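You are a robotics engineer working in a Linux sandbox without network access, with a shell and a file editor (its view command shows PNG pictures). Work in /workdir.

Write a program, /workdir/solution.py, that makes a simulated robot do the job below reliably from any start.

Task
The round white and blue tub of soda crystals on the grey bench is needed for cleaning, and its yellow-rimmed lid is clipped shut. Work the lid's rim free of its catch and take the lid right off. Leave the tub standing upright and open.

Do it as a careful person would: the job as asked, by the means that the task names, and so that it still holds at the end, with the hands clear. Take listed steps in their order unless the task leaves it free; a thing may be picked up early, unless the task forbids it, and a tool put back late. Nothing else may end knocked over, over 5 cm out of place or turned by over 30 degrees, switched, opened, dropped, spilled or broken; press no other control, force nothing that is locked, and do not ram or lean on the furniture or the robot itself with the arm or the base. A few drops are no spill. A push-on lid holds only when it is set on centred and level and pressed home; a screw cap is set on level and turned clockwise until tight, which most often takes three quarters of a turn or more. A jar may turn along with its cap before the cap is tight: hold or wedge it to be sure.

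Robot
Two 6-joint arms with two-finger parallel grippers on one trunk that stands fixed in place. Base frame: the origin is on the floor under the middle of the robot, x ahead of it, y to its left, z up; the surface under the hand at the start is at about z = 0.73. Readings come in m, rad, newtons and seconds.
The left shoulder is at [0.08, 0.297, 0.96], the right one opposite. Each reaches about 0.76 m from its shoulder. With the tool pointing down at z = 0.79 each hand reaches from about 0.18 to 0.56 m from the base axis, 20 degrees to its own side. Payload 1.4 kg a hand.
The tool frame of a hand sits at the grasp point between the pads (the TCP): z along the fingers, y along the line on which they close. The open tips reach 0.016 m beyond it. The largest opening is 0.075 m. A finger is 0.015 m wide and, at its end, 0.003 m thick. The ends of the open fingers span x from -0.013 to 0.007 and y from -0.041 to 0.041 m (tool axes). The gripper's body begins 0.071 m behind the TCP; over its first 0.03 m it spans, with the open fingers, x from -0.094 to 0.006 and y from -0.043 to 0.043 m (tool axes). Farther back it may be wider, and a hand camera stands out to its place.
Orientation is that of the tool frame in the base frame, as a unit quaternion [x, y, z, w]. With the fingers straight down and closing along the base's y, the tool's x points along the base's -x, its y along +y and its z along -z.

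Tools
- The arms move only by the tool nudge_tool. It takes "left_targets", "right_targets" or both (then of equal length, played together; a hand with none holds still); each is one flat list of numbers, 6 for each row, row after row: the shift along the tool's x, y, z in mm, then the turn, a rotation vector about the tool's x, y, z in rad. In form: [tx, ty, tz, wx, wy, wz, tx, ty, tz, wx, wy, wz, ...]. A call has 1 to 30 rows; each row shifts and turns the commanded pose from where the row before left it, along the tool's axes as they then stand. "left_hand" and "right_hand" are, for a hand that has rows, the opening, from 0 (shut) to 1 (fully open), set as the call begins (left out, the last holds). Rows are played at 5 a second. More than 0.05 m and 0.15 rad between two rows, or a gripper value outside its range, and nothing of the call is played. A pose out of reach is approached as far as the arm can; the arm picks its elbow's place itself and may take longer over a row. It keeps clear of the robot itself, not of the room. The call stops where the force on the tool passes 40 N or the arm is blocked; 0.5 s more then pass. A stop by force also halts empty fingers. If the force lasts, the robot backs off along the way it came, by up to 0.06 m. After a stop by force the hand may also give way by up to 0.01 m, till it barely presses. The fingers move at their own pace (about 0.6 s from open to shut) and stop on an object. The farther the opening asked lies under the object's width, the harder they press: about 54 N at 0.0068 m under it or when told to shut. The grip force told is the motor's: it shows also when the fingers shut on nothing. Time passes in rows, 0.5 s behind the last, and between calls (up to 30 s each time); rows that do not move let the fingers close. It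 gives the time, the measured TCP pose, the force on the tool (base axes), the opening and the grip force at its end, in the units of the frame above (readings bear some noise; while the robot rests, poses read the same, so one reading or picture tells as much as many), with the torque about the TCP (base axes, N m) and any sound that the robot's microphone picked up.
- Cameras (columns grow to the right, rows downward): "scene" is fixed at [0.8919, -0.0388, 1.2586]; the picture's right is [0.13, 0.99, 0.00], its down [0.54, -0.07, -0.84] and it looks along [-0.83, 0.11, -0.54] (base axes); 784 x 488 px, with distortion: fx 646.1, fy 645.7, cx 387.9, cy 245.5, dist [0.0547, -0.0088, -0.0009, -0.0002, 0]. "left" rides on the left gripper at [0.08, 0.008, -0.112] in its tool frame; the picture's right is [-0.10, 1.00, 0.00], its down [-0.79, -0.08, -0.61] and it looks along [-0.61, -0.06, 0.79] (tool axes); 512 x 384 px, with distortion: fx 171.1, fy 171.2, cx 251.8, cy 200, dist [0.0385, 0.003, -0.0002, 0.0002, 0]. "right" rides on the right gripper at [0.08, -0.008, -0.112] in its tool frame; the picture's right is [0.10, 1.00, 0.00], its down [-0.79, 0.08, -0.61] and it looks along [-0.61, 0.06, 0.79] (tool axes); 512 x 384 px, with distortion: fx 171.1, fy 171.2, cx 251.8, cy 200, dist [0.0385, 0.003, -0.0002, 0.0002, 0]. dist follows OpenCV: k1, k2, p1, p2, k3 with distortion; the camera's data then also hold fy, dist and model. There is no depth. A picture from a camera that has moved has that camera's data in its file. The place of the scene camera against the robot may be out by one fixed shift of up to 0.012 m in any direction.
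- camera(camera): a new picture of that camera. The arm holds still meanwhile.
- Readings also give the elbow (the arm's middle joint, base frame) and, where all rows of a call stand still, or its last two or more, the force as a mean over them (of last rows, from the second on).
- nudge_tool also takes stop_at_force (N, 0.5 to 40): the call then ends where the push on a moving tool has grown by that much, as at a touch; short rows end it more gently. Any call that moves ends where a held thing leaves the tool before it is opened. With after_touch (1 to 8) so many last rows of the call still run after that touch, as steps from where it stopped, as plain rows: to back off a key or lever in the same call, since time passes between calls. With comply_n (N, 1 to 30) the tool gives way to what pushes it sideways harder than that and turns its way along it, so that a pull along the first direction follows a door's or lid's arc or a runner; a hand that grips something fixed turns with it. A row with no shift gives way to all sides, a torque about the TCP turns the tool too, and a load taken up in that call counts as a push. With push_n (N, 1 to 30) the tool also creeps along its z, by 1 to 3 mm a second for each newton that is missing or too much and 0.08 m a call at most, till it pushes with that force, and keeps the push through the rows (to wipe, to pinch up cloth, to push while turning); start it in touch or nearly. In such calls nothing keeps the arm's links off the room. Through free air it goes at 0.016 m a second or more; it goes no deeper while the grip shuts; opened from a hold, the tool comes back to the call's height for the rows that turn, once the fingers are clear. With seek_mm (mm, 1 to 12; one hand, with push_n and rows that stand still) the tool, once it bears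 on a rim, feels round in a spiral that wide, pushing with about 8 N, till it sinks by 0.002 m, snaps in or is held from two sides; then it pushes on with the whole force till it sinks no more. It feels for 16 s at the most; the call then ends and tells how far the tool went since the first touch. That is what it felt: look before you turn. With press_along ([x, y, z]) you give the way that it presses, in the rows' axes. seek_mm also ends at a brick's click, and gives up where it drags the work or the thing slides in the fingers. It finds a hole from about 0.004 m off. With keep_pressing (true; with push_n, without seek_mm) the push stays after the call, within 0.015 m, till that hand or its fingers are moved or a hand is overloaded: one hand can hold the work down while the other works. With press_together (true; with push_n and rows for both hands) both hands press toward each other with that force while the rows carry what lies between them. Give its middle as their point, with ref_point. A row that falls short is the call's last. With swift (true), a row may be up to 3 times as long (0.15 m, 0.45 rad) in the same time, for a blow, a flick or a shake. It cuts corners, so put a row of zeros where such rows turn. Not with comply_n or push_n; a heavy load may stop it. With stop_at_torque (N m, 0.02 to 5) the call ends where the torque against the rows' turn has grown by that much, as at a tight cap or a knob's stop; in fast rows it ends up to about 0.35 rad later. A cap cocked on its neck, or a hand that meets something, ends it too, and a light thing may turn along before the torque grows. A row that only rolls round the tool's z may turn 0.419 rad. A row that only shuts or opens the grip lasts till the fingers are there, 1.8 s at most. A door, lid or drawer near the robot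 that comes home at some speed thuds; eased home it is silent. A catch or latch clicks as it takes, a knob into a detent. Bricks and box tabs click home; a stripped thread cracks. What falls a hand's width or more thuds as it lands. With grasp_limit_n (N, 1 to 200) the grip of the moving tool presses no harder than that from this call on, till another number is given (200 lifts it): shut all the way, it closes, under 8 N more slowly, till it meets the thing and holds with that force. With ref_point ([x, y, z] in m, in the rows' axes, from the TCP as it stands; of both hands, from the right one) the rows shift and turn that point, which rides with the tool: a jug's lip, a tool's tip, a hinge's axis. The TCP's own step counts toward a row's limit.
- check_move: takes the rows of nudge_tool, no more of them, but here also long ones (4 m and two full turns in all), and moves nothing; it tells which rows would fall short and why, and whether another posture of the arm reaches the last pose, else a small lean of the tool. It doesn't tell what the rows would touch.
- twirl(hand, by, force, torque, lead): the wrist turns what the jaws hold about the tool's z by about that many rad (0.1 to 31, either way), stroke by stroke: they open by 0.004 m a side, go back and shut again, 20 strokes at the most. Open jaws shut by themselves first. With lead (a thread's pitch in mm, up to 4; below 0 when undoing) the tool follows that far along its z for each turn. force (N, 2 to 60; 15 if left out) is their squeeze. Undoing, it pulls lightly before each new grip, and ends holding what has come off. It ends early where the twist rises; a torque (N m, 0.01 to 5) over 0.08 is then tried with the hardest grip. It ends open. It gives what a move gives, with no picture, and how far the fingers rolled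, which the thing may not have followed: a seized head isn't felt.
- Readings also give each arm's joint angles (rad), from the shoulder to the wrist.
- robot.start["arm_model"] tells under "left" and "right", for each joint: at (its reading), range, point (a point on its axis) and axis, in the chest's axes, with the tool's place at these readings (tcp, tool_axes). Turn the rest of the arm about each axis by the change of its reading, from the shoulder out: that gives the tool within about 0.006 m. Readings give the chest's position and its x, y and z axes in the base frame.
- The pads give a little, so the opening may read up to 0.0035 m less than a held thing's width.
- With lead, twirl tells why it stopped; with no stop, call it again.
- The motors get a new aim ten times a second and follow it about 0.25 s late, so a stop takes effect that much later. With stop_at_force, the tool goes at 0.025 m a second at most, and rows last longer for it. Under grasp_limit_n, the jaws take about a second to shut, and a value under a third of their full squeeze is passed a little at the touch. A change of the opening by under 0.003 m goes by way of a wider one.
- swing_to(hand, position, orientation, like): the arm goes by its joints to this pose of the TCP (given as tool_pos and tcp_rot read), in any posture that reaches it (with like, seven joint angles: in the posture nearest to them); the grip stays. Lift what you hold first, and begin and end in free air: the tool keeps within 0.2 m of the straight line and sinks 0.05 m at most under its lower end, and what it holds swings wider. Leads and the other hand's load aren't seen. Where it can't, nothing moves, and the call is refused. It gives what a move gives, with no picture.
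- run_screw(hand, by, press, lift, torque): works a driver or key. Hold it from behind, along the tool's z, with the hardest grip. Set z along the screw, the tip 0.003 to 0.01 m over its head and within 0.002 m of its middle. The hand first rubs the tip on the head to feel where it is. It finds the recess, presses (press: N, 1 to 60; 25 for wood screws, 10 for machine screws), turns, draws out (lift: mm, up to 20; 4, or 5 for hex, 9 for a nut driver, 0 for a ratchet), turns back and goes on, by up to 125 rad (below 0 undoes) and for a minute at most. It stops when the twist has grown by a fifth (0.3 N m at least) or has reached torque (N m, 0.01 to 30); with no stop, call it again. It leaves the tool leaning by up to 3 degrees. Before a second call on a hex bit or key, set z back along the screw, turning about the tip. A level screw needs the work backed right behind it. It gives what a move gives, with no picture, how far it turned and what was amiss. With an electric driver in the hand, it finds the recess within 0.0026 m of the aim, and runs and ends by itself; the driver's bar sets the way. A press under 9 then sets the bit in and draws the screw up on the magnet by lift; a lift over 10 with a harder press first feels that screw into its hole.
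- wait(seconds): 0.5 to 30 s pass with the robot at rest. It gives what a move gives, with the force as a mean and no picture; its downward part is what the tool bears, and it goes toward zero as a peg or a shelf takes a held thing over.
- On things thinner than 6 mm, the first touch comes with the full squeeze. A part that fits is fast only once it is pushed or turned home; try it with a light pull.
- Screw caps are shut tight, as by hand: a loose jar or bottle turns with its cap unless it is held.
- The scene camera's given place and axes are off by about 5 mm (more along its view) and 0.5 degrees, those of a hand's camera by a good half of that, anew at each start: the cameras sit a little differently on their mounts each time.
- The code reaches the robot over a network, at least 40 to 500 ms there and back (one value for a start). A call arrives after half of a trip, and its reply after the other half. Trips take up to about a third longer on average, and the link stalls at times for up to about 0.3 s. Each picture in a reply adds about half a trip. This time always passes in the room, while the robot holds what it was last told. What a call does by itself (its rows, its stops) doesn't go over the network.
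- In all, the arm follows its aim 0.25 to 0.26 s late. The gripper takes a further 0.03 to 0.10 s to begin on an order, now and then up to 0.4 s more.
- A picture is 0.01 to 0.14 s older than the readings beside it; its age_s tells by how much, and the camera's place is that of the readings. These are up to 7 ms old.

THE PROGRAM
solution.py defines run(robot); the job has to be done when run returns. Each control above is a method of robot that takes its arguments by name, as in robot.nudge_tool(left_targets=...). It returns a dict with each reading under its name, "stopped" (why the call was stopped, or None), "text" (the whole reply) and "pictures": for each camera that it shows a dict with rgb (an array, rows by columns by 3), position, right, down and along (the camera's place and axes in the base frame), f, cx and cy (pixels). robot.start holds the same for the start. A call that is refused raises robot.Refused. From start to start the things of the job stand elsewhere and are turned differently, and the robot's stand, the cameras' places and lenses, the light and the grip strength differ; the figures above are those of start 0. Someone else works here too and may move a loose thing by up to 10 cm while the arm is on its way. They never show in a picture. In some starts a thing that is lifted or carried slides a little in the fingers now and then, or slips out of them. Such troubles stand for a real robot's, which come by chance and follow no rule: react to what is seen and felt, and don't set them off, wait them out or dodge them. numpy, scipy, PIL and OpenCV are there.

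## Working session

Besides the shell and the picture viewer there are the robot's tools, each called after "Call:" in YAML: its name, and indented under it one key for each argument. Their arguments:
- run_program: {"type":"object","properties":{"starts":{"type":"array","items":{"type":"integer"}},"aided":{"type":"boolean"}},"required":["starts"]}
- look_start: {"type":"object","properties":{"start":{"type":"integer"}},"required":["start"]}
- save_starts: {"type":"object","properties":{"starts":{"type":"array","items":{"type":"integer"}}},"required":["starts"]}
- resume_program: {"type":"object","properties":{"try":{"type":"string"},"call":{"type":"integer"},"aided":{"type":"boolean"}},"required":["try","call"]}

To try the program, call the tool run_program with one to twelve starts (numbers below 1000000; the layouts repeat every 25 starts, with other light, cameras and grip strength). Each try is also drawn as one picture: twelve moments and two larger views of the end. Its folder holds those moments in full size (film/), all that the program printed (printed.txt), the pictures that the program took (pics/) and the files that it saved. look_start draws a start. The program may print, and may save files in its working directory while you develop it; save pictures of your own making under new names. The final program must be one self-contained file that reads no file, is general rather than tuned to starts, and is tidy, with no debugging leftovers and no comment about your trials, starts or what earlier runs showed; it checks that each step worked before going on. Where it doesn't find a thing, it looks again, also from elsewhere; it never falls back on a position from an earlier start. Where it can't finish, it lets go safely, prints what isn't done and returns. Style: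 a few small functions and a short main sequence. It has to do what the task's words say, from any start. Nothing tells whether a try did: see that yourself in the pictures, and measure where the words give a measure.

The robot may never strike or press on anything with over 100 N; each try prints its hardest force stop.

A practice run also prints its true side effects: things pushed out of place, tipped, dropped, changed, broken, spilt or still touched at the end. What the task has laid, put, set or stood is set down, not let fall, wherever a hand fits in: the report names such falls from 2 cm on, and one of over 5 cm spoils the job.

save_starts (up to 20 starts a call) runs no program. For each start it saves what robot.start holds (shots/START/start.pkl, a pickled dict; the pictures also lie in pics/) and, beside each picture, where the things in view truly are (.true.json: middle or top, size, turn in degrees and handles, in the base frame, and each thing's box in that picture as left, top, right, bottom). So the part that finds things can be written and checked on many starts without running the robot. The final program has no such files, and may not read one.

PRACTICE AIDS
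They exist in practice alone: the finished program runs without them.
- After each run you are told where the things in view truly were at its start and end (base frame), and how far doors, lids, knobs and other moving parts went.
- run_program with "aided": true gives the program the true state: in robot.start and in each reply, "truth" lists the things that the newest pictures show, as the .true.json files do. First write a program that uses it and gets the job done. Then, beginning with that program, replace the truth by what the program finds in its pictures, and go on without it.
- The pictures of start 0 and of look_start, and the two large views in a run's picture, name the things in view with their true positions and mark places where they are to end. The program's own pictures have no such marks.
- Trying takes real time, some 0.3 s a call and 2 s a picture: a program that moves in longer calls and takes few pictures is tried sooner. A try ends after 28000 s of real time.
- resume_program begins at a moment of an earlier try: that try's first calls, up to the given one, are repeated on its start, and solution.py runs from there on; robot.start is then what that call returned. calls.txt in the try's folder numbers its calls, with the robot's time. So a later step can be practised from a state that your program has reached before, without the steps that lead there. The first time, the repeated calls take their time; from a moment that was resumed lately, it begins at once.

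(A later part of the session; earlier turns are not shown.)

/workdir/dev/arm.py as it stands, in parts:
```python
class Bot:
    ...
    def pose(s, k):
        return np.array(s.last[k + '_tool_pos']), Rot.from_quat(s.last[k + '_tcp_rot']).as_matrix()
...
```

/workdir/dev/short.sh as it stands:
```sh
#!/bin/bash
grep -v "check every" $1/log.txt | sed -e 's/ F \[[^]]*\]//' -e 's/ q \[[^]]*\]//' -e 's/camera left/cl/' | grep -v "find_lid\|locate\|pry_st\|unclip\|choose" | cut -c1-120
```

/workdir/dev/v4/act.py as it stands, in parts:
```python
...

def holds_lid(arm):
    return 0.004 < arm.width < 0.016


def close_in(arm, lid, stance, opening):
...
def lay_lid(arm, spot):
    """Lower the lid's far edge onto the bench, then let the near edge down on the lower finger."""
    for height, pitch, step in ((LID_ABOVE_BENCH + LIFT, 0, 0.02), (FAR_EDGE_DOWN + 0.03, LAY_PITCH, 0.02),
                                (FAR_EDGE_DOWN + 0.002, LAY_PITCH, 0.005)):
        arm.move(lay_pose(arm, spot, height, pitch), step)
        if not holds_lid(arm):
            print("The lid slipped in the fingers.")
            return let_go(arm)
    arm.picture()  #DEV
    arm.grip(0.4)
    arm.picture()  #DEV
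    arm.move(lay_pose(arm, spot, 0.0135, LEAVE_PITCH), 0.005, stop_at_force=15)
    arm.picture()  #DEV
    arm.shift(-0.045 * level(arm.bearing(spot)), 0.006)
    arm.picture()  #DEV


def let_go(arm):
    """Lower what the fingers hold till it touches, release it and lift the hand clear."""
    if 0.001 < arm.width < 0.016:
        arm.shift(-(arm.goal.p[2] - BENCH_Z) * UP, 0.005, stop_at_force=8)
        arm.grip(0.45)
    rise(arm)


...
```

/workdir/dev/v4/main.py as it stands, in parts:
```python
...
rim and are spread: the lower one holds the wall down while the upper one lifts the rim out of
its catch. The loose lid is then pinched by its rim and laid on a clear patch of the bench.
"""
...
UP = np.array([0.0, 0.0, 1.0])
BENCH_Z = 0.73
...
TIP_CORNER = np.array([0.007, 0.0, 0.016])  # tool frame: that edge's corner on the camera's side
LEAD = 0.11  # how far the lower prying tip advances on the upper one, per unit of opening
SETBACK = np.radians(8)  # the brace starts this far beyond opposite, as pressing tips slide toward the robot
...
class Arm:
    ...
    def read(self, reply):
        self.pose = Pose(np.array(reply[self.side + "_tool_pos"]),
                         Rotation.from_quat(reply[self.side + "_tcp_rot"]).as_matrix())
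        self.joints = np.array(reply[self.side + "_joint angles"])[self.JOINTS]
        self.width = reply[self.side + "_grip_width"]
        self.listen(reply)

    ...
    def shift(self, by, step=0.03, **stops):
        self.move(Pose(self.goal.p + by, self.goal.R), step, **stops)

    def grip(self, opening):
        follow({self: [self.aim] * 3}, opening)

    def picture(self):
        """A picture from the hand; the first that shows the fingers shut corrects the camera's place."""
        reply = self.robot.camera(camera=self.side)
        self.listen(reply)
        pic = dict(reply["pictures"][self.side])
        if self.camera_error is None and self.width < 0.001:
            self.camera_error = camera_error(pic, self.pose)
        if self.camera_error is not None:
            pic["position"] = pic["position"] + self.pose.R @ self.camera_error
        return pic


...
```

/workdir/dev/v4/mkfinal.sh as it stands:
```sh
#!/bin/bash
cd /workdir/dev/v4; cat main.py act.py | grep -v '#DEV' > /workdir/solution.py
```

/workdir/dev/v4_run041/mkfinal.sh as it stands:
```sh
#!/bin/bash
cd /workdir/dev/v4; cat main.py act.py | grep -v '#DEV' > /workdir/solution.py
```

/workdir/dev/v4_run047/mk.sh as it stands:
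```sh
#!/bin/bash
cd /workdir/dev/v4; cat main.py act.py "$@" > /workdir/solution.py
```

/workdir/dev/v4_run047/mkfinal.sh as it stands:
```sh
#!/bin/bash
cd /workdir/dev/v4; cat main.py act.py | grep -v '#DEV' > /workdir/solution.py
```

Call:
run_program:
  starts: [615,610,603]
  aided: true

```text
start 615: the program ran to its end; ended at 147 s after 86 calls; force stops 0; side effects: soda tub/cap on the floor; soda tub was pushed out of place; picture: runs/053_start615/film.png
truly, at the start (base frame, m): soda crystals tub middle [0.523, 0.088, 0.784], turned -148.0 degrees; lid middle [0.523, 0.088, 0.836], turned -148.0 degrees; aluminium blank middle [0.495, -0.297, 0.771], turned -135.0 degrees; aluminium blank middle [0.555, -0.237, 0.771], turned -135.0 degrees; light switch middle [0.441, -0.377, 0.782], turned to 60.0 degrees (shut 0.0, open 60.0); blank rack middle [0.542, -0.285, 0.741], turned -135.0 degrees; vice switch middle [0.391, -0.426, 0.782], turned to 0.0 degrees (shut 0.0, open 60.0); aluminium blank middle [0.59, -0.272, 0.771], turned -135.0 degrees
truly, at the end (base frame, m): soda crystals tub middle [0.523, 0.054, 0.784], turned -118.0 degrees; program switch middle [0.338, -0.48, 0.782], turned to 0.0 degrees (shut 0.0, open 60.0); vice switch middle [0.391, -0.426, 0.782], turned to 0.0 degrees (shut 0.0, open 60.0); light switch middle [0.441, -0.377, 0.782], turned to 60.0 degrees (shut 0.0, open 60.0); table button middle [0.288, -0.531, 0.775], slid to -0.0 (shut 0.0, open 0.004); main switch middle [0.491, -0.431, 0.795], turned to 90.0 degrees (shut 0.0, open 90.0); reset button middle [0.256, -0.563, 0.775], slid to -0.0 (shut 0.0, open 0.004); stop button middle [0.225, -0.595, 0.775], slid to -0.0 (shut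 0.0, open 0.004); aluminium blank middle [0.495, -0.297, 0.771], turned -135.0 degrees; emergency stop middle [0.246, -0.673, 0.807], slid to 0.0 (shut 0.0, open 0.008); start button middle [0.193, -0.627, 0.775], slid to -0.0 (shut 0.0, open 0.004); blank rack middle [0.542, -0.285, 0.741], turned -135.0 degrees; aluminium blank middle [0.555, -0.237, 0.771], turned -135.0 degrees; aluminium blank middle [0.59, -0.272, 0.771], turned -135.0 degrees
truly, parts that move: light switch turns from 0 (shut) to 60 (open) degrees: 60 at the start, 60 to 60 on the way, 60 at the end; vice switch turns from 0 (shut) to 60 (open) degrees: 0 at the start, 0 to 0 on the way, 0 at the end; program switch turns from 0 (shut) to 60 (open) degrees: 0 at the start, 0 to 0 on the way, 0 at the end; table button slides from 0 (shut) to 4 (open) mm: -0 at the start, -0 to -0 on the way, -0 at the end; main switch turns from 0 (shut) to 90 (open) degrees: 90 at the start, 90 to 90 on the way, 90 at the end; reset button slides from 0 (shut) to 4 (open) mm: -0 at the start, -0 to -0 on the way, -0 at the end; stop button slides from 0 (shut) to 4 (open) mm: -0 at the start, -0 to -0 on the way, -0 at the end; emergency stop slides from 0 (shut) to 8 (open) mm: 0 at the start, 0 to 0 on the way, 0 at the end
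The lid slipped in the fingers.
Not done: no lid is seen on the tub

start 610: the program ran to its end; ended at 159 s after 105 calls; force stops 0; side effects: none; picture: runs/053_start610/film.png
truly, at the start (base frame, m): soda crystals tub middle [0.624, 0.184, 0.784], turned -62.0 degrees; lid middle [0.624, 0.184, 0.836], turned -62.0 degrees; aluminium blank middle [0.541, -0.251, 0.771], turned -135.0 degrees; aluminium blank middle [0.601, -0.191, 0.771], turned -135.0 degrees; light switch middle [0.405, -0.412, 0.782], turned to 60.0 degrees (shut 0.0, open 60.0); blank rack middle [0.588, -0.239, 0.741], turned -135.0 degrees
truly, at the end (base frame, m): soda crystals tub middle [0.603, 0.201, 0.784], turned -63.0 degrees; vice switch middle [0.356, -0.462, 0.782], turned to 0.0 degrees (shut 0.0, open 60.0); light switch middle [0.405, -0.412, 0.782], turned to 60.0 degrees (shut 0.0, open 60.0); program switch middle [0.303, -0.515, 0.782], turned to 0.0 degrees (shut 0.0, open 60.0); main switch middle [0.456, -0.467, 0.795], turned to 90.0 degrees (shut 0.0, open 90.0); table button middle [0.253, -0.567, 0.775], slid to -0.0 (shut 0.0, open 0.004); lid middle [0.568, 0.036, 0.735], turned 111.0 degrees; reset button middle [0.221, -0.598, 0.775], slid to -0.0 (shut 0.0, open 0.004); stop button middle [0.189, -0.63, 0.775], slid to -0.0 (shut 0.0, open 0.004); aluminium blank middle [0.541, -0.251, 0.771], turned -135.0 degrees; emergency stop middle [0.211, -0.708, 0.807], slid to 0.0 (shut 0.0, open 0.008); start button middle [0.157, -0.662, 0.775], slid to -0.0 (shut 0.0, open 0.004); aluminium blank middle [0.601, -0.191, 0.771], turned -135.0 degrees; blank rack middle [0.588, -0.239, 0.741], turned -135.0 degrees; aluminium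 blank middle [0.636, -0.227, 0.771], turned -135.0 degrees; milled heart middle [0.757, -0.071, 0.743], turned -138.0 degrees
truly, parts that move: light switch turns from 0 (shut) to 60 (open) degrees: 60 at the start, 60 to 60 on the way, 60 at the end; vice switch turns from 0 (shut) to 60 (open) degrees: 0 at the start, 0 to 0 on the way, 0 at the end; program switch turns from 0 (shut) to 60 (open) degrees: 0 at the start, 0 to 0 on the way, 0 at the end; main switch turns from 0 (shut) to 90 (open) degrees: 90 at the start, 90 to 90 on the way, 90 at the end; table button slides from 0 (shut) to 4 (open) mm: -0 at the start, -0 to -0 on the way, -0 at the end; reset button slides from 0 (shut) to 4 (open) mm: -0 at the start, -0 to -0 on the way, -0 at the end; stop button slides from 0 (shut) to 4 (open) mm: -0 at the start, -0 to -0 on the way, -0 at the end; emergency stop slides from 0 (shut) to 8 (open) mm: 0 at the start, 0 to 0 on the way, 0 at the end
The tub stands open; its lid lies on the bench.

start 603: the program ran to its end; ended at 136 s after 86 calls; force stops 0; side effects: soda tub/cap on the floor; soda tub was pushed out of place; picture: runs/053_start603/film.png
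truly, at the start (base frame, m): soda crystals tub middle [0.578, -0.129, 0.784], turned 122.0 degrees; light switch middle [0.335, -0.412, 0.782], turned to 60.0 degrees (shut 0.0, open 60.0); lid middle [0.578, -0.129, 0.836], turned 122.0 degrees; main switch middle [0.385, -0.467, 0.795], turned to 90.0 degrees (shut 0.0, open 90.0); vice switch middle [0.285, -0.462, 0.782], turned to 0.0 degrees (shut 0.0, open 60.0); aluminium blank middle [0.514, -0.377, 0.771], turned -135.0 degrees; aluminium blank middle [0.575, -0.316, 0.771], turned -135.0 degrees; program switch middle [0.232, -0.515, 0.782], turned to 0.0 degrees (shut 0.0, open 60.0); blank rack middle [0.562, -0.364, 0.741], turned -135.0 degrees; aluminium blank middle [0.61, -0.352, 0.771], turned -135.0 degrees; table button middle [0.182, -0.567, 0.775], slid to -0.0 (shut 0.0, open 0.004)
truly, at the end (base frame, m): soda crystals tub middle [0.487, -0.012, 0.784], turned 151.0 degrees; light switch middle [0.335, -0.412, 0.782], turned to 60.0 degrees (shut 0.0, open 60.0); vice switch middle [0.285, -0.462, 0.782], turned to 0.0 degrees (shut 0.0, open 60.0); main switch middle [0.385, -0.467, 0.795], turned to 90.0 degrees (shut 0.0, open 90.0); program switch middle [0.232, -0.515, 0.782], turned to 0.0 degrees (shut 0.0, open 60.0); table button middle [0.182, -0.567, 0.775], slid to -0.0 (shut 0.0, open 0.004); aluminium blank middle [0.514, -0.377, 0.771], turned -135.0 degrees; reset button middle [0.15, -0.598, 0.775], slid to -0.0 (shut 0.0, open 0.004); aluminium blank middle [0.575, -0.316, 0.771], turned -135.0 degrees; blank rack middle [0.562, -0.364, 0.741], turned -135.0 degrees; stop button middle [0.118, -0.63, 0.775], slid to -0.0 (shut 0.0, open 0.004); aluminium blank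 middle [0.61, -0.352, 0.771], turned -135.0 degrees; emergency stop middle [0.14, -0.708, 0.807], slid to 0.0 (shut 0.0, open 0.008); start button middle [0.087, -0.662, 0.775], slid to -0.0 (shut 0.0, open 0.004)
truly, parts that move: light switch turns from 0 (shut) to 60 (open) degrees: 60 at the start, 60 to 60 on the way, 60 at the end; main switch turns from 0 (shut) to 90 (open) degrees: 90 at the start, 90 to 90 on the way, 90 at the end; vice switch turns from 0 (shut) to 60 (open) degrees: 0 at the start, 0 to 0 on the way, 0 at the end; program switch turns from 0 (shut) to 60 (open) degrees: 0 at the start, 0 to 0 on the way, 0 at the end; table button slides from 0 (shut) to 4 (open) mm: -0 at the start, -0 to -0 on the way, -0 at the end; reset button slides from 0 (shut) to 4 (open) mm: -0 at the start, -0 to -0 on the way, -0 at the end; stop button slides from 0 (shut) to 4 (open) mm: -0 at the start, -0 to -0 on the way, -0 at the end; emergency stop slides from 0 (shut) to 8 (open) mm: 0 at the start, 0 to 0 on the way, 0 at the end
The lid slipped in the fingers.
Not done: no lid is seen on the tub
```

```bash
cd /workdir; for r in runs/053_*; do echo $r; dev/short.sh $r | grep -A2 "heard" | grep -v geo | cut -c1-100;  dev/short.sh $r | awk '/DROPPED/{f=1} f' | grep "DROP\|cl tub\|take_lid\|pinch\|stopped\|stands" | uniq -f 2 | head -14; done
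```

```text
runs/053_start603
23 t=30.7 l 3 rows [565.7 -69.4 822.4] w 0.008 0.1 heard: pop
24 t=32.0 l 3 rows [565.8 -69.3 822.9] w 0.0118 0.1
25 cl tub [0.578, -0.129, 0.784] y122 t0 lid [0.578, -0.13, 0.838] y121 t1
--
85 t=134.4 l 3 rows [314.2 236.  727.7] w 0.0338 0.1 heard: thud
86 t=136.3 l 7 rows [319.1 231.3 921.6] w 0.0338 0.0
  DROPPED
  take_lid -> Lid([ 580.9 -135.   838. ] [-0.048  0.008] 0.97)
56 t=80.7 l 30 rows [428.6  16.4 934.7] w 0.0034 51.8 stopped in row 4 (left hand): the force on the tool changed by as 
59 cl tub [0.487, -0.012, 0.784] y151 t0 lid [0.467, 0.031, 0.988] y-138 t150
61 cl tub [0.487, -0.012, 0.784] y151 t0 lid [0.448, 0.046, 0.986] y-139 t156
  tub_stands_open -> False
66 cl tub [0.487, -0.012, 0.784] y151 t0 lid [0.468, 0.172, 0.986] y-124 t165
72 cl tub [0.487, -0.012, 0.784] y151 t0 lid [0.405, 0.081, 0.985] y-139 t170
78 cl tub [0.487, -0.012, 0.784] y151 t0 lid [0.482, 0.249, 0.988] y-113 t165
runs/053_start610
28 t=44.6 l 3 rows [606.5 244.8 825. ] w 0.0108 1.3 heard: pop
29 t=46.0 l 3 rows [606.3 244.7 824.6] w 0.0146 0.0
30 cl tub [0.624, 0.184, 0.784] y-62 t0 lid [0.624, 0.184, 0.837] y-62 t0
  DROPPED
  take_lid -> None
63 cl tub [0.602, 0.2, 0.784] y-64 t0 lid [0.624, 0.179, 0.842] y161 t180
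  tub_stands_open -> False
70 cl tub [0.602, 0.2, 0.784] y-64 t0 lid [0.624, 0.179, 0.842] y161 t180
  pinch_stance -> St(in 44 sl -11 p 0 c 0 -1)
75 cl tub [0.602, 0.2, 0.784] y-64 t0 lid [0.621, 0.177, 0.842] y169 t180
85 cl tub [0.603, 0.201, 0.784] y-63 t0 lid [0.603, 0.17, 0.848] y170 t176
89 cl tub [0.603, 0.201, 0.784] y-63 t0 lid [0.604, 0.17, 0.843] y171 t178
  take_lid -> Lid([613.3 175.5 850.3] [-0.042  0.006] 0.94)
94 cl tub [0.603, 0.201, 0.784] y-63 t0 lid [0.571, 0.035, 0.757] y108 t160
96 cl tub [0.603, 0.201, 0.784] y-63 t0 lid [0.57, 0.036, 0.75] y108 t165
98 cl tub [0.603, 0.201, 0.784] y-63 t0 lid [0.57, 0.036, 0.745] y109 t170
100 cl tub [0.603, 0.201, 0.784] y-63 t0 lid [0.568, 0.036, 0.735] y111 t180
runs/053_start615
23 t=34.7 l 3 rows [508.7 159.2 822.6] w 0.008 0.1 heard: pop
24 t=36.2 l 3 rows [508.7 159.4 823.6] w 0.0119 0.1
25 cl tub [0.52, 0.087, 0.784] y-150 t0 lid [0.521, 0.087, 0.838] y-151 t0
--
85 t=145.2 l 3 rows [316.5 234.1 728.4] w 0.0343 0.1 heard: thud
86 t=147.3 l 7 rows [321.5 232.7 921.8] w 0.0343 0.0
  DROPPED
  take_lid -> Lid([513.6  91.4 836.9] [-0.008  0.004] 0.97)
56 t=89.3 l 30 rows [423.2 -44.4 926.7] w 0.0032 55.9 stopped in row 3 (left hand): the force on the tool changed by as 
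59 cl tub [0.523, 0.054, 0.784] y-118 t0 lid [0.457, 0.176, 0.992] y156 t166
61 cl tub [0.523, 0.054, 0.784] y-118 t0 lid [0.413, 0.2, 0.994] y156 t168
  tub_stands_open -> False
66 cl tub [0.523, 0.054, 0.784] y-118 t0 lid [0.469, 0.172, 0.988] y156 t163
72 cl tub [0.523, 0.054, 0.784] y-118 t0 lid [0.405, 0.083, 0.989] y141 t168
78 cl tub [0.523, 0.054, 0.784] y-118 t0 lid [0.486, 0.248, 0.992] y167 t164
```

```bash
cd /workdir; for r in runs/053_* runs/045_* runs/046_*; do echo $r; grep -B2 -A5 DROPPED $r/log.txt | sed -e 's/ q \[[^]]*\]//' | grep rows | cut -c1-110; done; echo; grep -h "rows" runs/04[1247]_*/log.txt runs/05[12]_*/log.txt | grep -o " w 0.00[1-9][0-9]* [3-6][0-9]\.[0-9]" | awk '{print $2}' | sort | uniq -c | awk '{printf $2":"$1" "}'
```

```text
runs/053_start603
53 t=75.3 l 3 rows [555.8 -70.1 914.4] F [1.3, -1.4, -2.1] w 0.03 0.1
54 t=76.7 l 3 rows [555.6 -70.1 914.8] F [2.7, -0.8, 0.3] w 0.0049 52.1
55 t=79.1 l 9 rows [423.8  19.6 931.8] F [2.9, -0.9, -2.1] w 0.0038 51.8
56 t=80.7 l 30 rows [428.6  16.4 934.7] F [1.7, -0.9, -0.6] w 0.0034 51.8 stopped in row 4 (left hand): the fo
57 t=82.0 l 3 rows [427.9  17.3 933.4] F [0.0, -0.3, -0.4] w 0.0334 0.1
runs/053_start610
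58 t=93.5 l 3 rows [567.4 223.2 922.9] F [3.6, 0.3, -3.5] w 0.0302 0.1
59 t=95.0 l 3 rows [568.8 223.2 931.9] F [0.9, -0.5, -2.2] w 0.0032 59.2
60 t=96.4 l 3 rows [568.9 223.2 929.2] F [2.7, 0.3, -1.5] w 0.0343 0.1
61 t=97.9 l 4 rows [539.5 245.3 922.4] F [3.3, 0.5, -3.2] w 0.0343 0.1
62 t=101.9 l 16 rows [ 481.1  192.7 1007.9] F [9.6, -2.0, 3.8] w 0.0 42.2
runs/053_start615
53 t=83.3 l 3 rows [493.5 156.2 916.1] F [0.6, 0.6, 0.0] w 0.0301 0.1
54 t=84.7 l 3 rows [493.9 156.  916.7] F [0.4, -0.9, 0.9] w 0.0056 56.4
55 t=87.8 l 12 rows [420.5 -44.8 928.1] F [2.9, 0.2, -0.8] w 0.0032 56.3
56 t=89.3 l 30 rows [423.2 -44.4 926.7] F [1.4, -0.2, -2.1] w 0.0032 55.9 stopped in row 3 (left hand): the fo
57 t=90.8 l 3 rows [422.6 -44.7 925.8] F [0.5, -0.2, -1.9] w 0.0343 0.0
runs/045_start605
51 t=73.7 l 3 rows [536.8  12.7 930.1] F [4.0, -0.5, -4.1] w 0.0302 0.1
52 t=75.0 l 3 rows [536.4  12.2 933. ] F [1.6, -1.2, -0.7] w 0.0024 56.6
53 t=76.8 l 3 rows [536.4  11.4 934.8] F [2.5, -0.7, -2.0] w 0.0336 0.1
54 t=78.2 l 4 rows [517.8  43.  929.1] F [6.7, -0.7, -5.6] w 0.0336 0.1
55 t=82.0 l 16 rows [ 433.7   44.1 1003.8] F [2.3, -1.2, -1.9] w 0.0 38.7
runs/045_start609
53 t=75.2 l 3 rows [532.9  82.8 928.9] F [3.4, -0.5, -2.3] w 0.0301 0.0
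54 t=76.5 l 3 rows [532.7  83.1 931.9] F [1.9, -0.5, -0.8] w 0.0032 54.8
55 t=77.9 l 3 rows [532.7  83.1 930.5] F [1.6, 0.5, -1.4] w 0.0339 0.1
56 t=79.3 l 4 rows [514.7 110.9 929.3] F [3.1, 0.0, -2.8] w 0.0339 0.0
57 t=83.0 l 16 rows [ 445.6   92.3 1003.8] F [-2.0, 2.0, -3.7] w 0.0 42.7
runs/045_start615
51 t=80.8 l 3 rows [495.3 156.9 917.2] F [0.5, -0.6, 0.0] w 0.0301 0.1
52 t=82.3 l 3 rows [495.6 156.9 917.6] F [1.1, -0.3, -0.6] w 0.0046 56.3
53 t=85.3 l 12 rows [421.3 -46.3 927.3] F [3.8, -0.4, -1.8] w 0.0032 56.2
54 t=89.6 l 18 rows [ 432.2  132.9 1010.2] F [-3.6, 1.5, -4.2] w 0.0032 56.0
runs/046_start615
51 t=82.1 l 3 rows [494.9 156.6 916.4] F [0.0, 0.3, 0.0] w 0.0301 0.0
52 t=83.5 l 3 rows [495.  156.8 916.8] F [0.9, -0.3, 0.0] w 0.0032 55.8
53 t=86.6 l 12 rows [419.  -47.  926.9] F [2.2, 0.7, -1.7] w 0.0018 55.3
54 t=89.2 l 7 rows [443.5 -65.9 932.2] F [-0.8, 1.8, 1.0] w 0.0018 55.9 stopped in row 7 (left hand): the arm 
55 t=96.3 l 30 rows [452.9 -71.2 925.8] F [0.2, -0.2, 5.2] w 0.0024 55.5 stopped in row 30 (left hand): the ar

0.0077:3 0.0078:7 0.0079:5 0.008:20 0.0081:24 0.0082:17 0.0083:57 0.0084:101 0.0085:23 0.0086:20 0.0087:7 0.0088:1 0.0089:1 
```

```bash
cd /workdir/dev/v4; python3 - <<'E'
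s=open('act.py').read()
def rep(a,b):
    global s
    assert s.count(a)==1,a
    s=s.replace(a,b)
rep('''def holds_lid(arm):
    return 0.004 < arm.width < 0.016
''','''def holds_lid(arm):
    """Whether the fingers are as far apart as the rim is high: caught by its thin skirt, the lid would dangle."""
    return 0.0068 < arm.width < 0.016
''')
rep('''        if not holds_lid(arm):
            print("The lid slipped in the fingers.")
            return let_go(arm)
''','''        if arm.width < SHUT:
            print("The lid slipped out of the fingers.")
            return
''')
rep('''    """Lower what the fingers hold till it touches, release it and lift the hand clear."""
    if 0.001 < arm.width < 0.016:
        arm.shift(-(arm.goal.p[2] - BENCH_Z) * UP, 0.005, stop_at_force=8)
        arm.grip(0.45)
''','''    """Lower what the fingers hold, release it if it meets a support, and lift the hand clear."""
    if holds_lid(arm):
        arm.shift((BENCH_Z - 0.02 - arm.goal.p[2]) * UP, 0.005, stop_at_force=15)
        if arm.pose.p[2] > BENCH_Z:
            arm.grip(0.45)
''')
open('act.py','w').write(s)
s=open('main.py').read()
rep("self.width < 0.001:","self.width < SHUT:")
rep("LEAD = 0.11","SHUT = 0.001  # fingers that read less than this hold nothing\nLEAD = 0.11")
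open('main.py','w').write(s)
E
./mk.sh log.py x6.py
```

```text
(no output)
```

Call:
run_program:
  starts: [615,603]
  aided: true

```text
start 615: the program ran to its end; ended at 97 s after 62 calls; force stops 0; side effects: soda tub/cap on the floor; picture: runs/054_start615/film.png
truly, at the start (base frame, m): soda crystals tub middle [0.523, 0.088, 0.784], turned -148.0 degrees; lid middle [0.523, 0.088, 0.836], turned -148.0 degrees; aluminium blank middle [0.495, -0.297, 0.771], turned -135.0 degrees; aluminium blank middle [0.555, -0.237, 0.771], turned -135.0 degrees; light switch middle [0.441, -0.377, 0.782], turned to 60.0 degrees (shut 0.0, open 60.0); blank rack middle [0.542, -0.285, 0.741], turned -135.0 degrees; vice switch middle [0.391, -0.426, 0.782], turned to 0.0 degrees (shut 0.0, open 60.0); aluminium blank middle [0.59, -0.272, 0.771], turned -135.0 degrees
truly, at the end (base frame, m): soda crystals tub middle [0.521, 0.084, 0.784], turned -151.0 degrees; program switch middle [0.338, -0.48, 0.782], turned to 0.0 degrees (shut 0.0, open 60.0); vice switch middle [0.391, -0.426, 0.782], turned to 0.0 degrees (shut 0.0, open 60.0); light switch middle [0.441, -0.377, 0.782], turned to 60.0 degrees (shut 0.0, open 60.0); table button middle [0.288, -0.531, 0.775], slid to -0.0 (shut 0.0, open 0.004); main switch middle [0.491, -0.431, 0.795], turned to 90.0 degrees (shut 0.0, open 90.0); reset button middle [0.256, -0.563, 0.775], slid to -0.0 (shut 0.0, open 0.004); stop button middle [0.225, -0.595, 0.775], slid to -0.0 (shut 0.0, open 0.004); aluminium blank middle [0.495, -0.297, 0.771], turned -135.0 degrees; emergency stop middle [0.246, -0.673, 0.807], slid to 0.0 (shut 0.0, open 0.008); start button middle [0.193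, -0.627, 0.775], slid to -0.0 (shut 0.0, open 0.004); blank rack middle [0.542, -0.285, 0.741], turned -135.0 degrees; aluminium blank middle [0.555, -0.237, 0.771], turned -135.0 degrees; aluminium blank middle [0.59, -0.272, 0.771], turned -135.0 degrees
truly, parts that move: light switch turns from 0 (shut) to 60 (open) degrees: 60 at the start, 60 to 60 on the way, 60 at the end; vice switch turns from 0 (shut) to 60 (open) degrees: 0 at the start, 0 to 0 on the way, 0 at the end; program switch turns from 0 (shut) to 60 (open) degrees: 0 at the start, 0 to 0 on the way, 0 at the end; table button slides from 0 (shut) to 4 (open) mm: -0 at the start, -0 to -0 on the way, -0 at the end; main switch turns from 0 (shut) to 90 (open) degrees: 90 at the start, 90 to 90 on the way, 90 at the end; reset button slides from 0 (shut) to 4 (open) mm: -0 at the start, -0 to -0 on the way, -0 at the end; stop button slides from 0 (shut) to 4 (open) mm: -0 at the start, -0 to -0 on the way, -0 at the end; emergency stop slides from 0 (shut) to 8 (open) mm: 0 at the start, 0 to 0 on the way, 0 at the end
The tub stands open; its lid is not seen lying flat.

start 603: the program ran to its end; ended at 88 s after 62 calls; force stops 0; side effects: none; picture: runs/054_start603/film.png
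truly, at the start (base frame, m): soda crystals tub middle [0.578, -0.129, 0.784], turned 122.0 degrees; light switch middle [0.335, -0.412, 0.782], turned to 60.0 degrees (shut 0.0, open 60.0); lid middle [0.578, -0.129, 0.836], turned 122.0 degrees; main switch middle [0.385, -0.467, 0.795], turned to 90.0 degrees (shut 0.0, open 90.0); vice switch middle [0.285, -0.462, 0.782], turned to 0.0 degrees (shut 0.0, open 60.0); aluminium blank middle [0.514, -0.377, 0.771], turned -135.0 degrees; aluminium blank middle [0.575, -0.316, 0.771], turned -135.0 degrees; program switch middle [0.232, -0.515, 0.782], turned to 0.0 degrees (shut 0.0, open 60.0); blank rack middle [0.562, -0.364, 0.741], turned -135.0 degrees; aluminium blank middle [0.61, -0.352, 0.771], turned -135.0 degrees; table button middle [0.182, -0.567, 0.775], slid to -0.0 (shut 0.0, open 0.004)
truly, at the end (base frame, m): soda crystals tub middle [0.58, -0.132, 0.784], turned 121.0 degrees; light switch middle [0.335, -0.412, 0.782], turned to 60.0 degrees (shut 0.0, open 60.0); vice switch middle [0.285, -0.462, 0.782], turned to 0.0 degrees (shut 0.0, open 60.0); main switch middle [0.385, -0.467, 0.795], turned to 90.0 degrees (shut 0.0, open 90.0); program switch middle [0.232, -0.515, 0.782], turned to 0.0 degrees (shut 0.0, open 60.0); table button middle [0.182, -0.567, 0.775], slid to -0.0 (shut 0.0, open 0.004); aluminium blank middle [0.514, -0.377, 0.771], turned -135.0 degrees; reset button middle [0.15, -0.598, 0.775], slid to -0.0 (shut 0.0, open 0.004); aluminium blank middle [0.575, -0.316, 0.771], turned -135.0 degrees; blank rack middle [0.562, -0.364, 0.741], turned -135.0 degrees; stop button middle [0.118, -0.63, 0.775], slid to -0.0 (shut 0.0, open 0.004); aluminium blank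 middle [0.61, -0.352, 0.771], turned -135.0 degrees; emergency stop middle [0.14, -0.708, 0.807], slid to 0.0 (shut 0.0, open 0.008); start button middle [0.087, -0.662, 0.775], slid to -0.0 (shut 0.0, open 0.004); lid middle [0.638, -0.256, 0.755], turned 118.0 degrees
truly, parts that move: light switch turns from 0 (shut) to 60 (open) degrees: 60 at the start, 60 to 60 on the way, 60 at the end; main switch turns from 0 (shut) to 90 (open) degrees: 90 at the start, 90 to 90 on the way, 90 at the end; vice switch turns from 0 (shut) to 60 (open) degrees: 0 at the start, 0 to 0 on the way, 0 at the end; program switch turns from 0 (shut) to 60 (open) degrees: 0 at the start, 0 to 0 on the way, 0 at the end; table button slides from 0 (shut) to 4 (open) mm: -0 at the start, -0 to -0 on the way, -0 at the end; reset button slides from 0 (shut) to 4 (open) mm: -0 at the start, -0 to -0 on the way, -0 at the end; stop button slides from 0 (shut) to 4 (open) mm: -0 at the start, -0 to -0 on the way, -0 at the end; emergency stop slides from 0 (shut) to 8 (open) mm: 0 at the start, 0 to 0 on the way, 0 at the end
The tub stands open; its lid is not seen lying flat.
```

```bash
cd /workdir; for r in runs/054_*; do echo $r; dev/short.sh $r | awk '/DROPPED/{f=1} f' | grep "DROP\|cl tub\|take_lid\|pinch\|stopped\|stands" | uniq -f 2 | head -16; done
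```

```text
runs/054_start603
  DROPPED
  take_lid -> None
58 cl tub [0.58, -0.132, 0.784] y121 t0 lid [0.638, -0.256, 0.755] y118 t2
  tub_stands_open -> True
60 cl tub [0.58, -0.132, 0.784] y121 t0 lid [0.638, -0.256, 0.755] y118 t2
runs/054_start615
  DROPPED
  take_lid -> None
58 cl tub [0.521, 0.084, 0.784] y-151 t0
  tub_stands_open -> True
60 cl tub [0.521, 0.084, 0.784] y-151 t0
```

```bash
cd /workdir/dev/v4; ./mkfinal.sh; cd /workdir; wc solution.py; awk 'length>120{print FILENAME": "FNR}' solution.py; python3 - <<'E'
import ast,re
s=open('/workdir/solution.py').read(); t=ast.parse(s)
names=set()
for n in ast.walk(t):
    if isinstance(n,(ast.FunctionDef,ast.ClassDef)): names.add(n.name)
    if isinstance(n,ast.Name) and isinstance(n.ctx,ast.Store): names.add(n.id)
    if isinstance(n,ast.alias): names.add(n.asname or n.name)
print([n for n in names if len(re.findall(r'\b'+n+r'\b',s))<2])
E
sed -n '/working the lid/,$p' solution.py
```

```text
  736  4224 33857 solution.py
['run', '__init__']
# ---------------------------------------------------------------- working the lid

def lid_is_loose(arm):
    """The catch pops as it lets go, and snaps if it takes again."""
    return arm.sounds[-1:] == ["pop"]


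def holds_lid(arm):
    """Whether the fingers are as far apart as the rim is high: caught by its thin skirt, the lid would dangle."""
    return 0.0068 < arm.width < 0.016


def close_in(arm, lid, stance, opening):
    """Bring the tips near the wall by the hand's camera; the lid as that shows it, or None if it has gone."""
    arm.move(standoff_pose(lid, stance), opening=opening)
    seen = find_lid(arm.picture())
    if seen is None or np.linalg.norm((seen.centre - lid.centre)[:2]) > 0.05:
        return None
    for depth, step in ((-0.03, 0.02), (-0.008, 0.006)):
        for _ in range(3):
            arm.move(wall_pose(seen, stance, depth), step)
            before, seen = seen, find_lid_again(arm.picture(), seen)
            moved = np.linalg.norm(seen.centre - before.centre) if seen else np.inf
            if moved > 0.006 - depth:
                return None
            if moved < -depth / 2:
                break
    return seen


def back_off(arm, stance):
    arm.shift(-0.035 * way_in(stance), 0.01)
    rise(arm)


def squeeze(stances, force):
    """Ease the hands' push toward the tub's middle up or down to this force."""
    follow({arm: between(arm.aim, arm.pressing(force * level(stance.inward))) for arm, stance in stances.items()})


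def set_on_wall(stances, seen):
    """Put the tips to the wall, unless the tub has moved since the hands last saw it."""
    now = {arm: find_lid_again(arm.picture(), lid) for arm, lid in seen.items()}
    if not all(now[arm] and np.linalg.norm(now[arm].centre - seen[arm].centre) < 0.012 for arm in seen):
        return False
    for arm, stance in stances.items():
        arm.move(wall_pose(now[arm], stance, -0.001), 0.004)
    return True


def spread_tips(arm):
    """Open the tips till the catch pops, and a little more: lifted far, the rim would come down on the brim."""
    for opening in (0.1, 0.14, 0.18, 0.22, 0.26, 0.32):
        arm.grip(opening)
        if lid_is_loose(arm):
            return arm.grip(opening + 0.06)


def pry(arm, stances, lid, force):
    """With the tub pressed between the hands, open the arm's tips between wall and rim; the lid as last seen."""
    seen = {}
    for hand, stance in stances.items():
        if all(seen.values()):
            seen[hand] = close_in(hand, lid, stance, 0.0)
    if all(seen.values()) and set_on_wall(stances, seen):
        squeeze(stances, force)
        spread_tips(arm)
        squeeze(stances, 0)
    for hand in reversed(seen):
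        back_off(hand, stances[hand])
    return seen.get(arm)


def unclip(arms):
    """Pry at the rim until the catch lets go; the arm that reaches the lid, and where the lid is."""
    for force in (8, 8, 10, 10, 13, 13):
        lid = locate(arms)
        for arm, helper in (arms, arms[::-1]):
            stance, brace = pry_stances(arm, helper, lid)
            if stance:
                break
        else:
            raise GiveUp("the tub is out of reach")
        if not lid_is_loose(arm):
            seen = pry(arm, {helper: brace, arm: stance}, lid, force) if brace else pry(arm, {arm: stance}, lid, 3)
            lid = seen._replace(up=UP) if seen else lid
            park(helper)
        if lid_is_loose(arm):
            return arm, lid
    raise GiveUp("the lid is still clipped on")


def deepen_hold(arm, stance):
    """Draw the pinched lid part of the way off, rest it on the tub's brim and take hold further in."""
    way, clear = level(heading_of(stance)), 0.018 + 2 * LID_R * np.sin(stance.pitch)
    for by in (clear * UP, -0.025 * way, (0.004 - clear) * UP):
        arm.shift(by, 0.005)
    arm.grip(0.45)
    arm.shift(0.02 * way - 0.003 * UP, 0.005)
    arm.grip(0.0)


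def take_lid(arm, lid, spot, across):
    """Pinch the loose lid by its rim and lift it clear of the tub; where it was, or None if it is not held."""
    stance = pinch_stance(arm, lid, across)
    if stance is None:
        raise GiveUp("the loose lid is out of reach")
    seen = close_in(arm, lid, stance, 0.45)
    if seen and clears_tub(arm, spot, seen, 0):
        arm.move(wall_pose(seen, stance, 0.006), 0.004)
        arm.grip(0.0)
        if holds_lid(arm) and lid_is_loose(arm):
            deepen_hold(arm, stance)
        if holds_lid(arm) and lid_is_loose(arm):
            arm.shift(LIFT * UP, 0.008)
            if holds_lid(arm):
                return seen
        arm.grip(0.45)
    back_off(arm, stance)
    return None


def lay_lid(arm, spot):
    """Lower the lid's far edge onto the bench, then let the near edge down on the lower finger."""
    for height, pitch, step in ((LID_ABOVE_BENCH + LIFT, 0, 0.02), (FAR_EDGE_DOWN + 0.03, LAY_PITCH, 0.02),
                                (FAR_EDGE_DOWN + 0.002, LAY_PITCH, 0.005)):
        arm.move(lay_pose(arm, spot, height, pitch), step)
        if arm.width < SHUT:
            print("The lid slipped out of the fingers.")
            return
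    arm.grip(0.4)
    arm.move(lay_pose(arm, spot, 0.0135, LEAVE_PITCH), 0.005, stop_at_force=15)
    arm.shift(-0.045 * level(arm.bearing(spot)), 0.006)


def let_go(arm):
    """Lower what the fingers hold, release it if it meets a support, and lift the hand clear."""
    if holds_lid(arm):
        arm.shift((BENCH_Z - 0.02 - arm.goal.p[2]) * UP, 0.005, stop_at_force=15)
        if arm.pose.p[2] > BENCH_Z:
            arm.grip(0.45)
    rise(arm)


def open_tub(arms):
    """Take the lid off the tub; whether it is then seen lying flat on the bench."""
    for across in (False, True) * 2:  # a lid that lies askew has no overhang to pinch on one side
        arm, lid = unclip(arms)
        spot = choose_spot(arm, lid)
        taken = take_lid(arm, lid, spot, across)
        if taken:
            spot[2] = taken.centre[2] - LID_ABOVE_BENCH
            lay_lid(arm, spot)
        if tub_stands_open(arm, taken or lid):
            return lid_lies_on_bench(arm, spot)
    raise GiveUp("the tub is not seen standing open")


def run(robot):
    sounds = []
    arms = [Arm(robot, side, sounds) for side in ("left", "right")]
    try:
        laid = open_tub(arms)
        print("The tub stands open;", "its lid lies on the bench." if laid else "its lid is not seen lying flat.")
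    except (GiveUp, robot.Refused) as trouble:
        print("Not done:", trouble)
        for arm in arms:
            let_go(arm)
```

```bash
cd /workdir/dev/v4; python3 - <<'E'
s=open('act.py').read()
a='''"""Bring the tips near the wall by the hand's camera; the lid as that shows it, or None if it has gone."""'''
assert a in s
s=s.replace(a,'''"""Bring the tips near the wall by the hand's camera; the lid as that shows it, or None if it is gone or moves."""''')
open('act.py','w').write(s)
s=open('main.py').read()
a='''its catch. The loose lid is then pinched by its rim and laid on a clear patch of the bench.'''
assert a in s
s=s.replace(a,'''its catch. The loose lid is then pinched by its rim, drawn aside for a deeper hold, lifted off and
laid on a clear patch of the bench.''')
open('main.py','w').write(s)
E
./mkfinal.sh; awk 'length>120{print FILENAME": "FNR}' /workdir/solution.py; head -8 /workdir/solution.py; md5sum /workdir/solution.py
```

```text
"""Unclip the lid of the soda tub, lift it off and lay it on the bench.

One hand backs the tub. From the other side, shut fingertips go against the wall just under the
rim and are spread: the lower one holds the wall down while the upper one lifts the rim out of
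its catch. The loose lid is then pinched by its rim, drawn aside for a deeper hold, lifted off and
laid on a clear patch of the bench.
"""
import re
70f654edb8a3dfb8ddfb08de67ca9037  /workdir/solution.py
```

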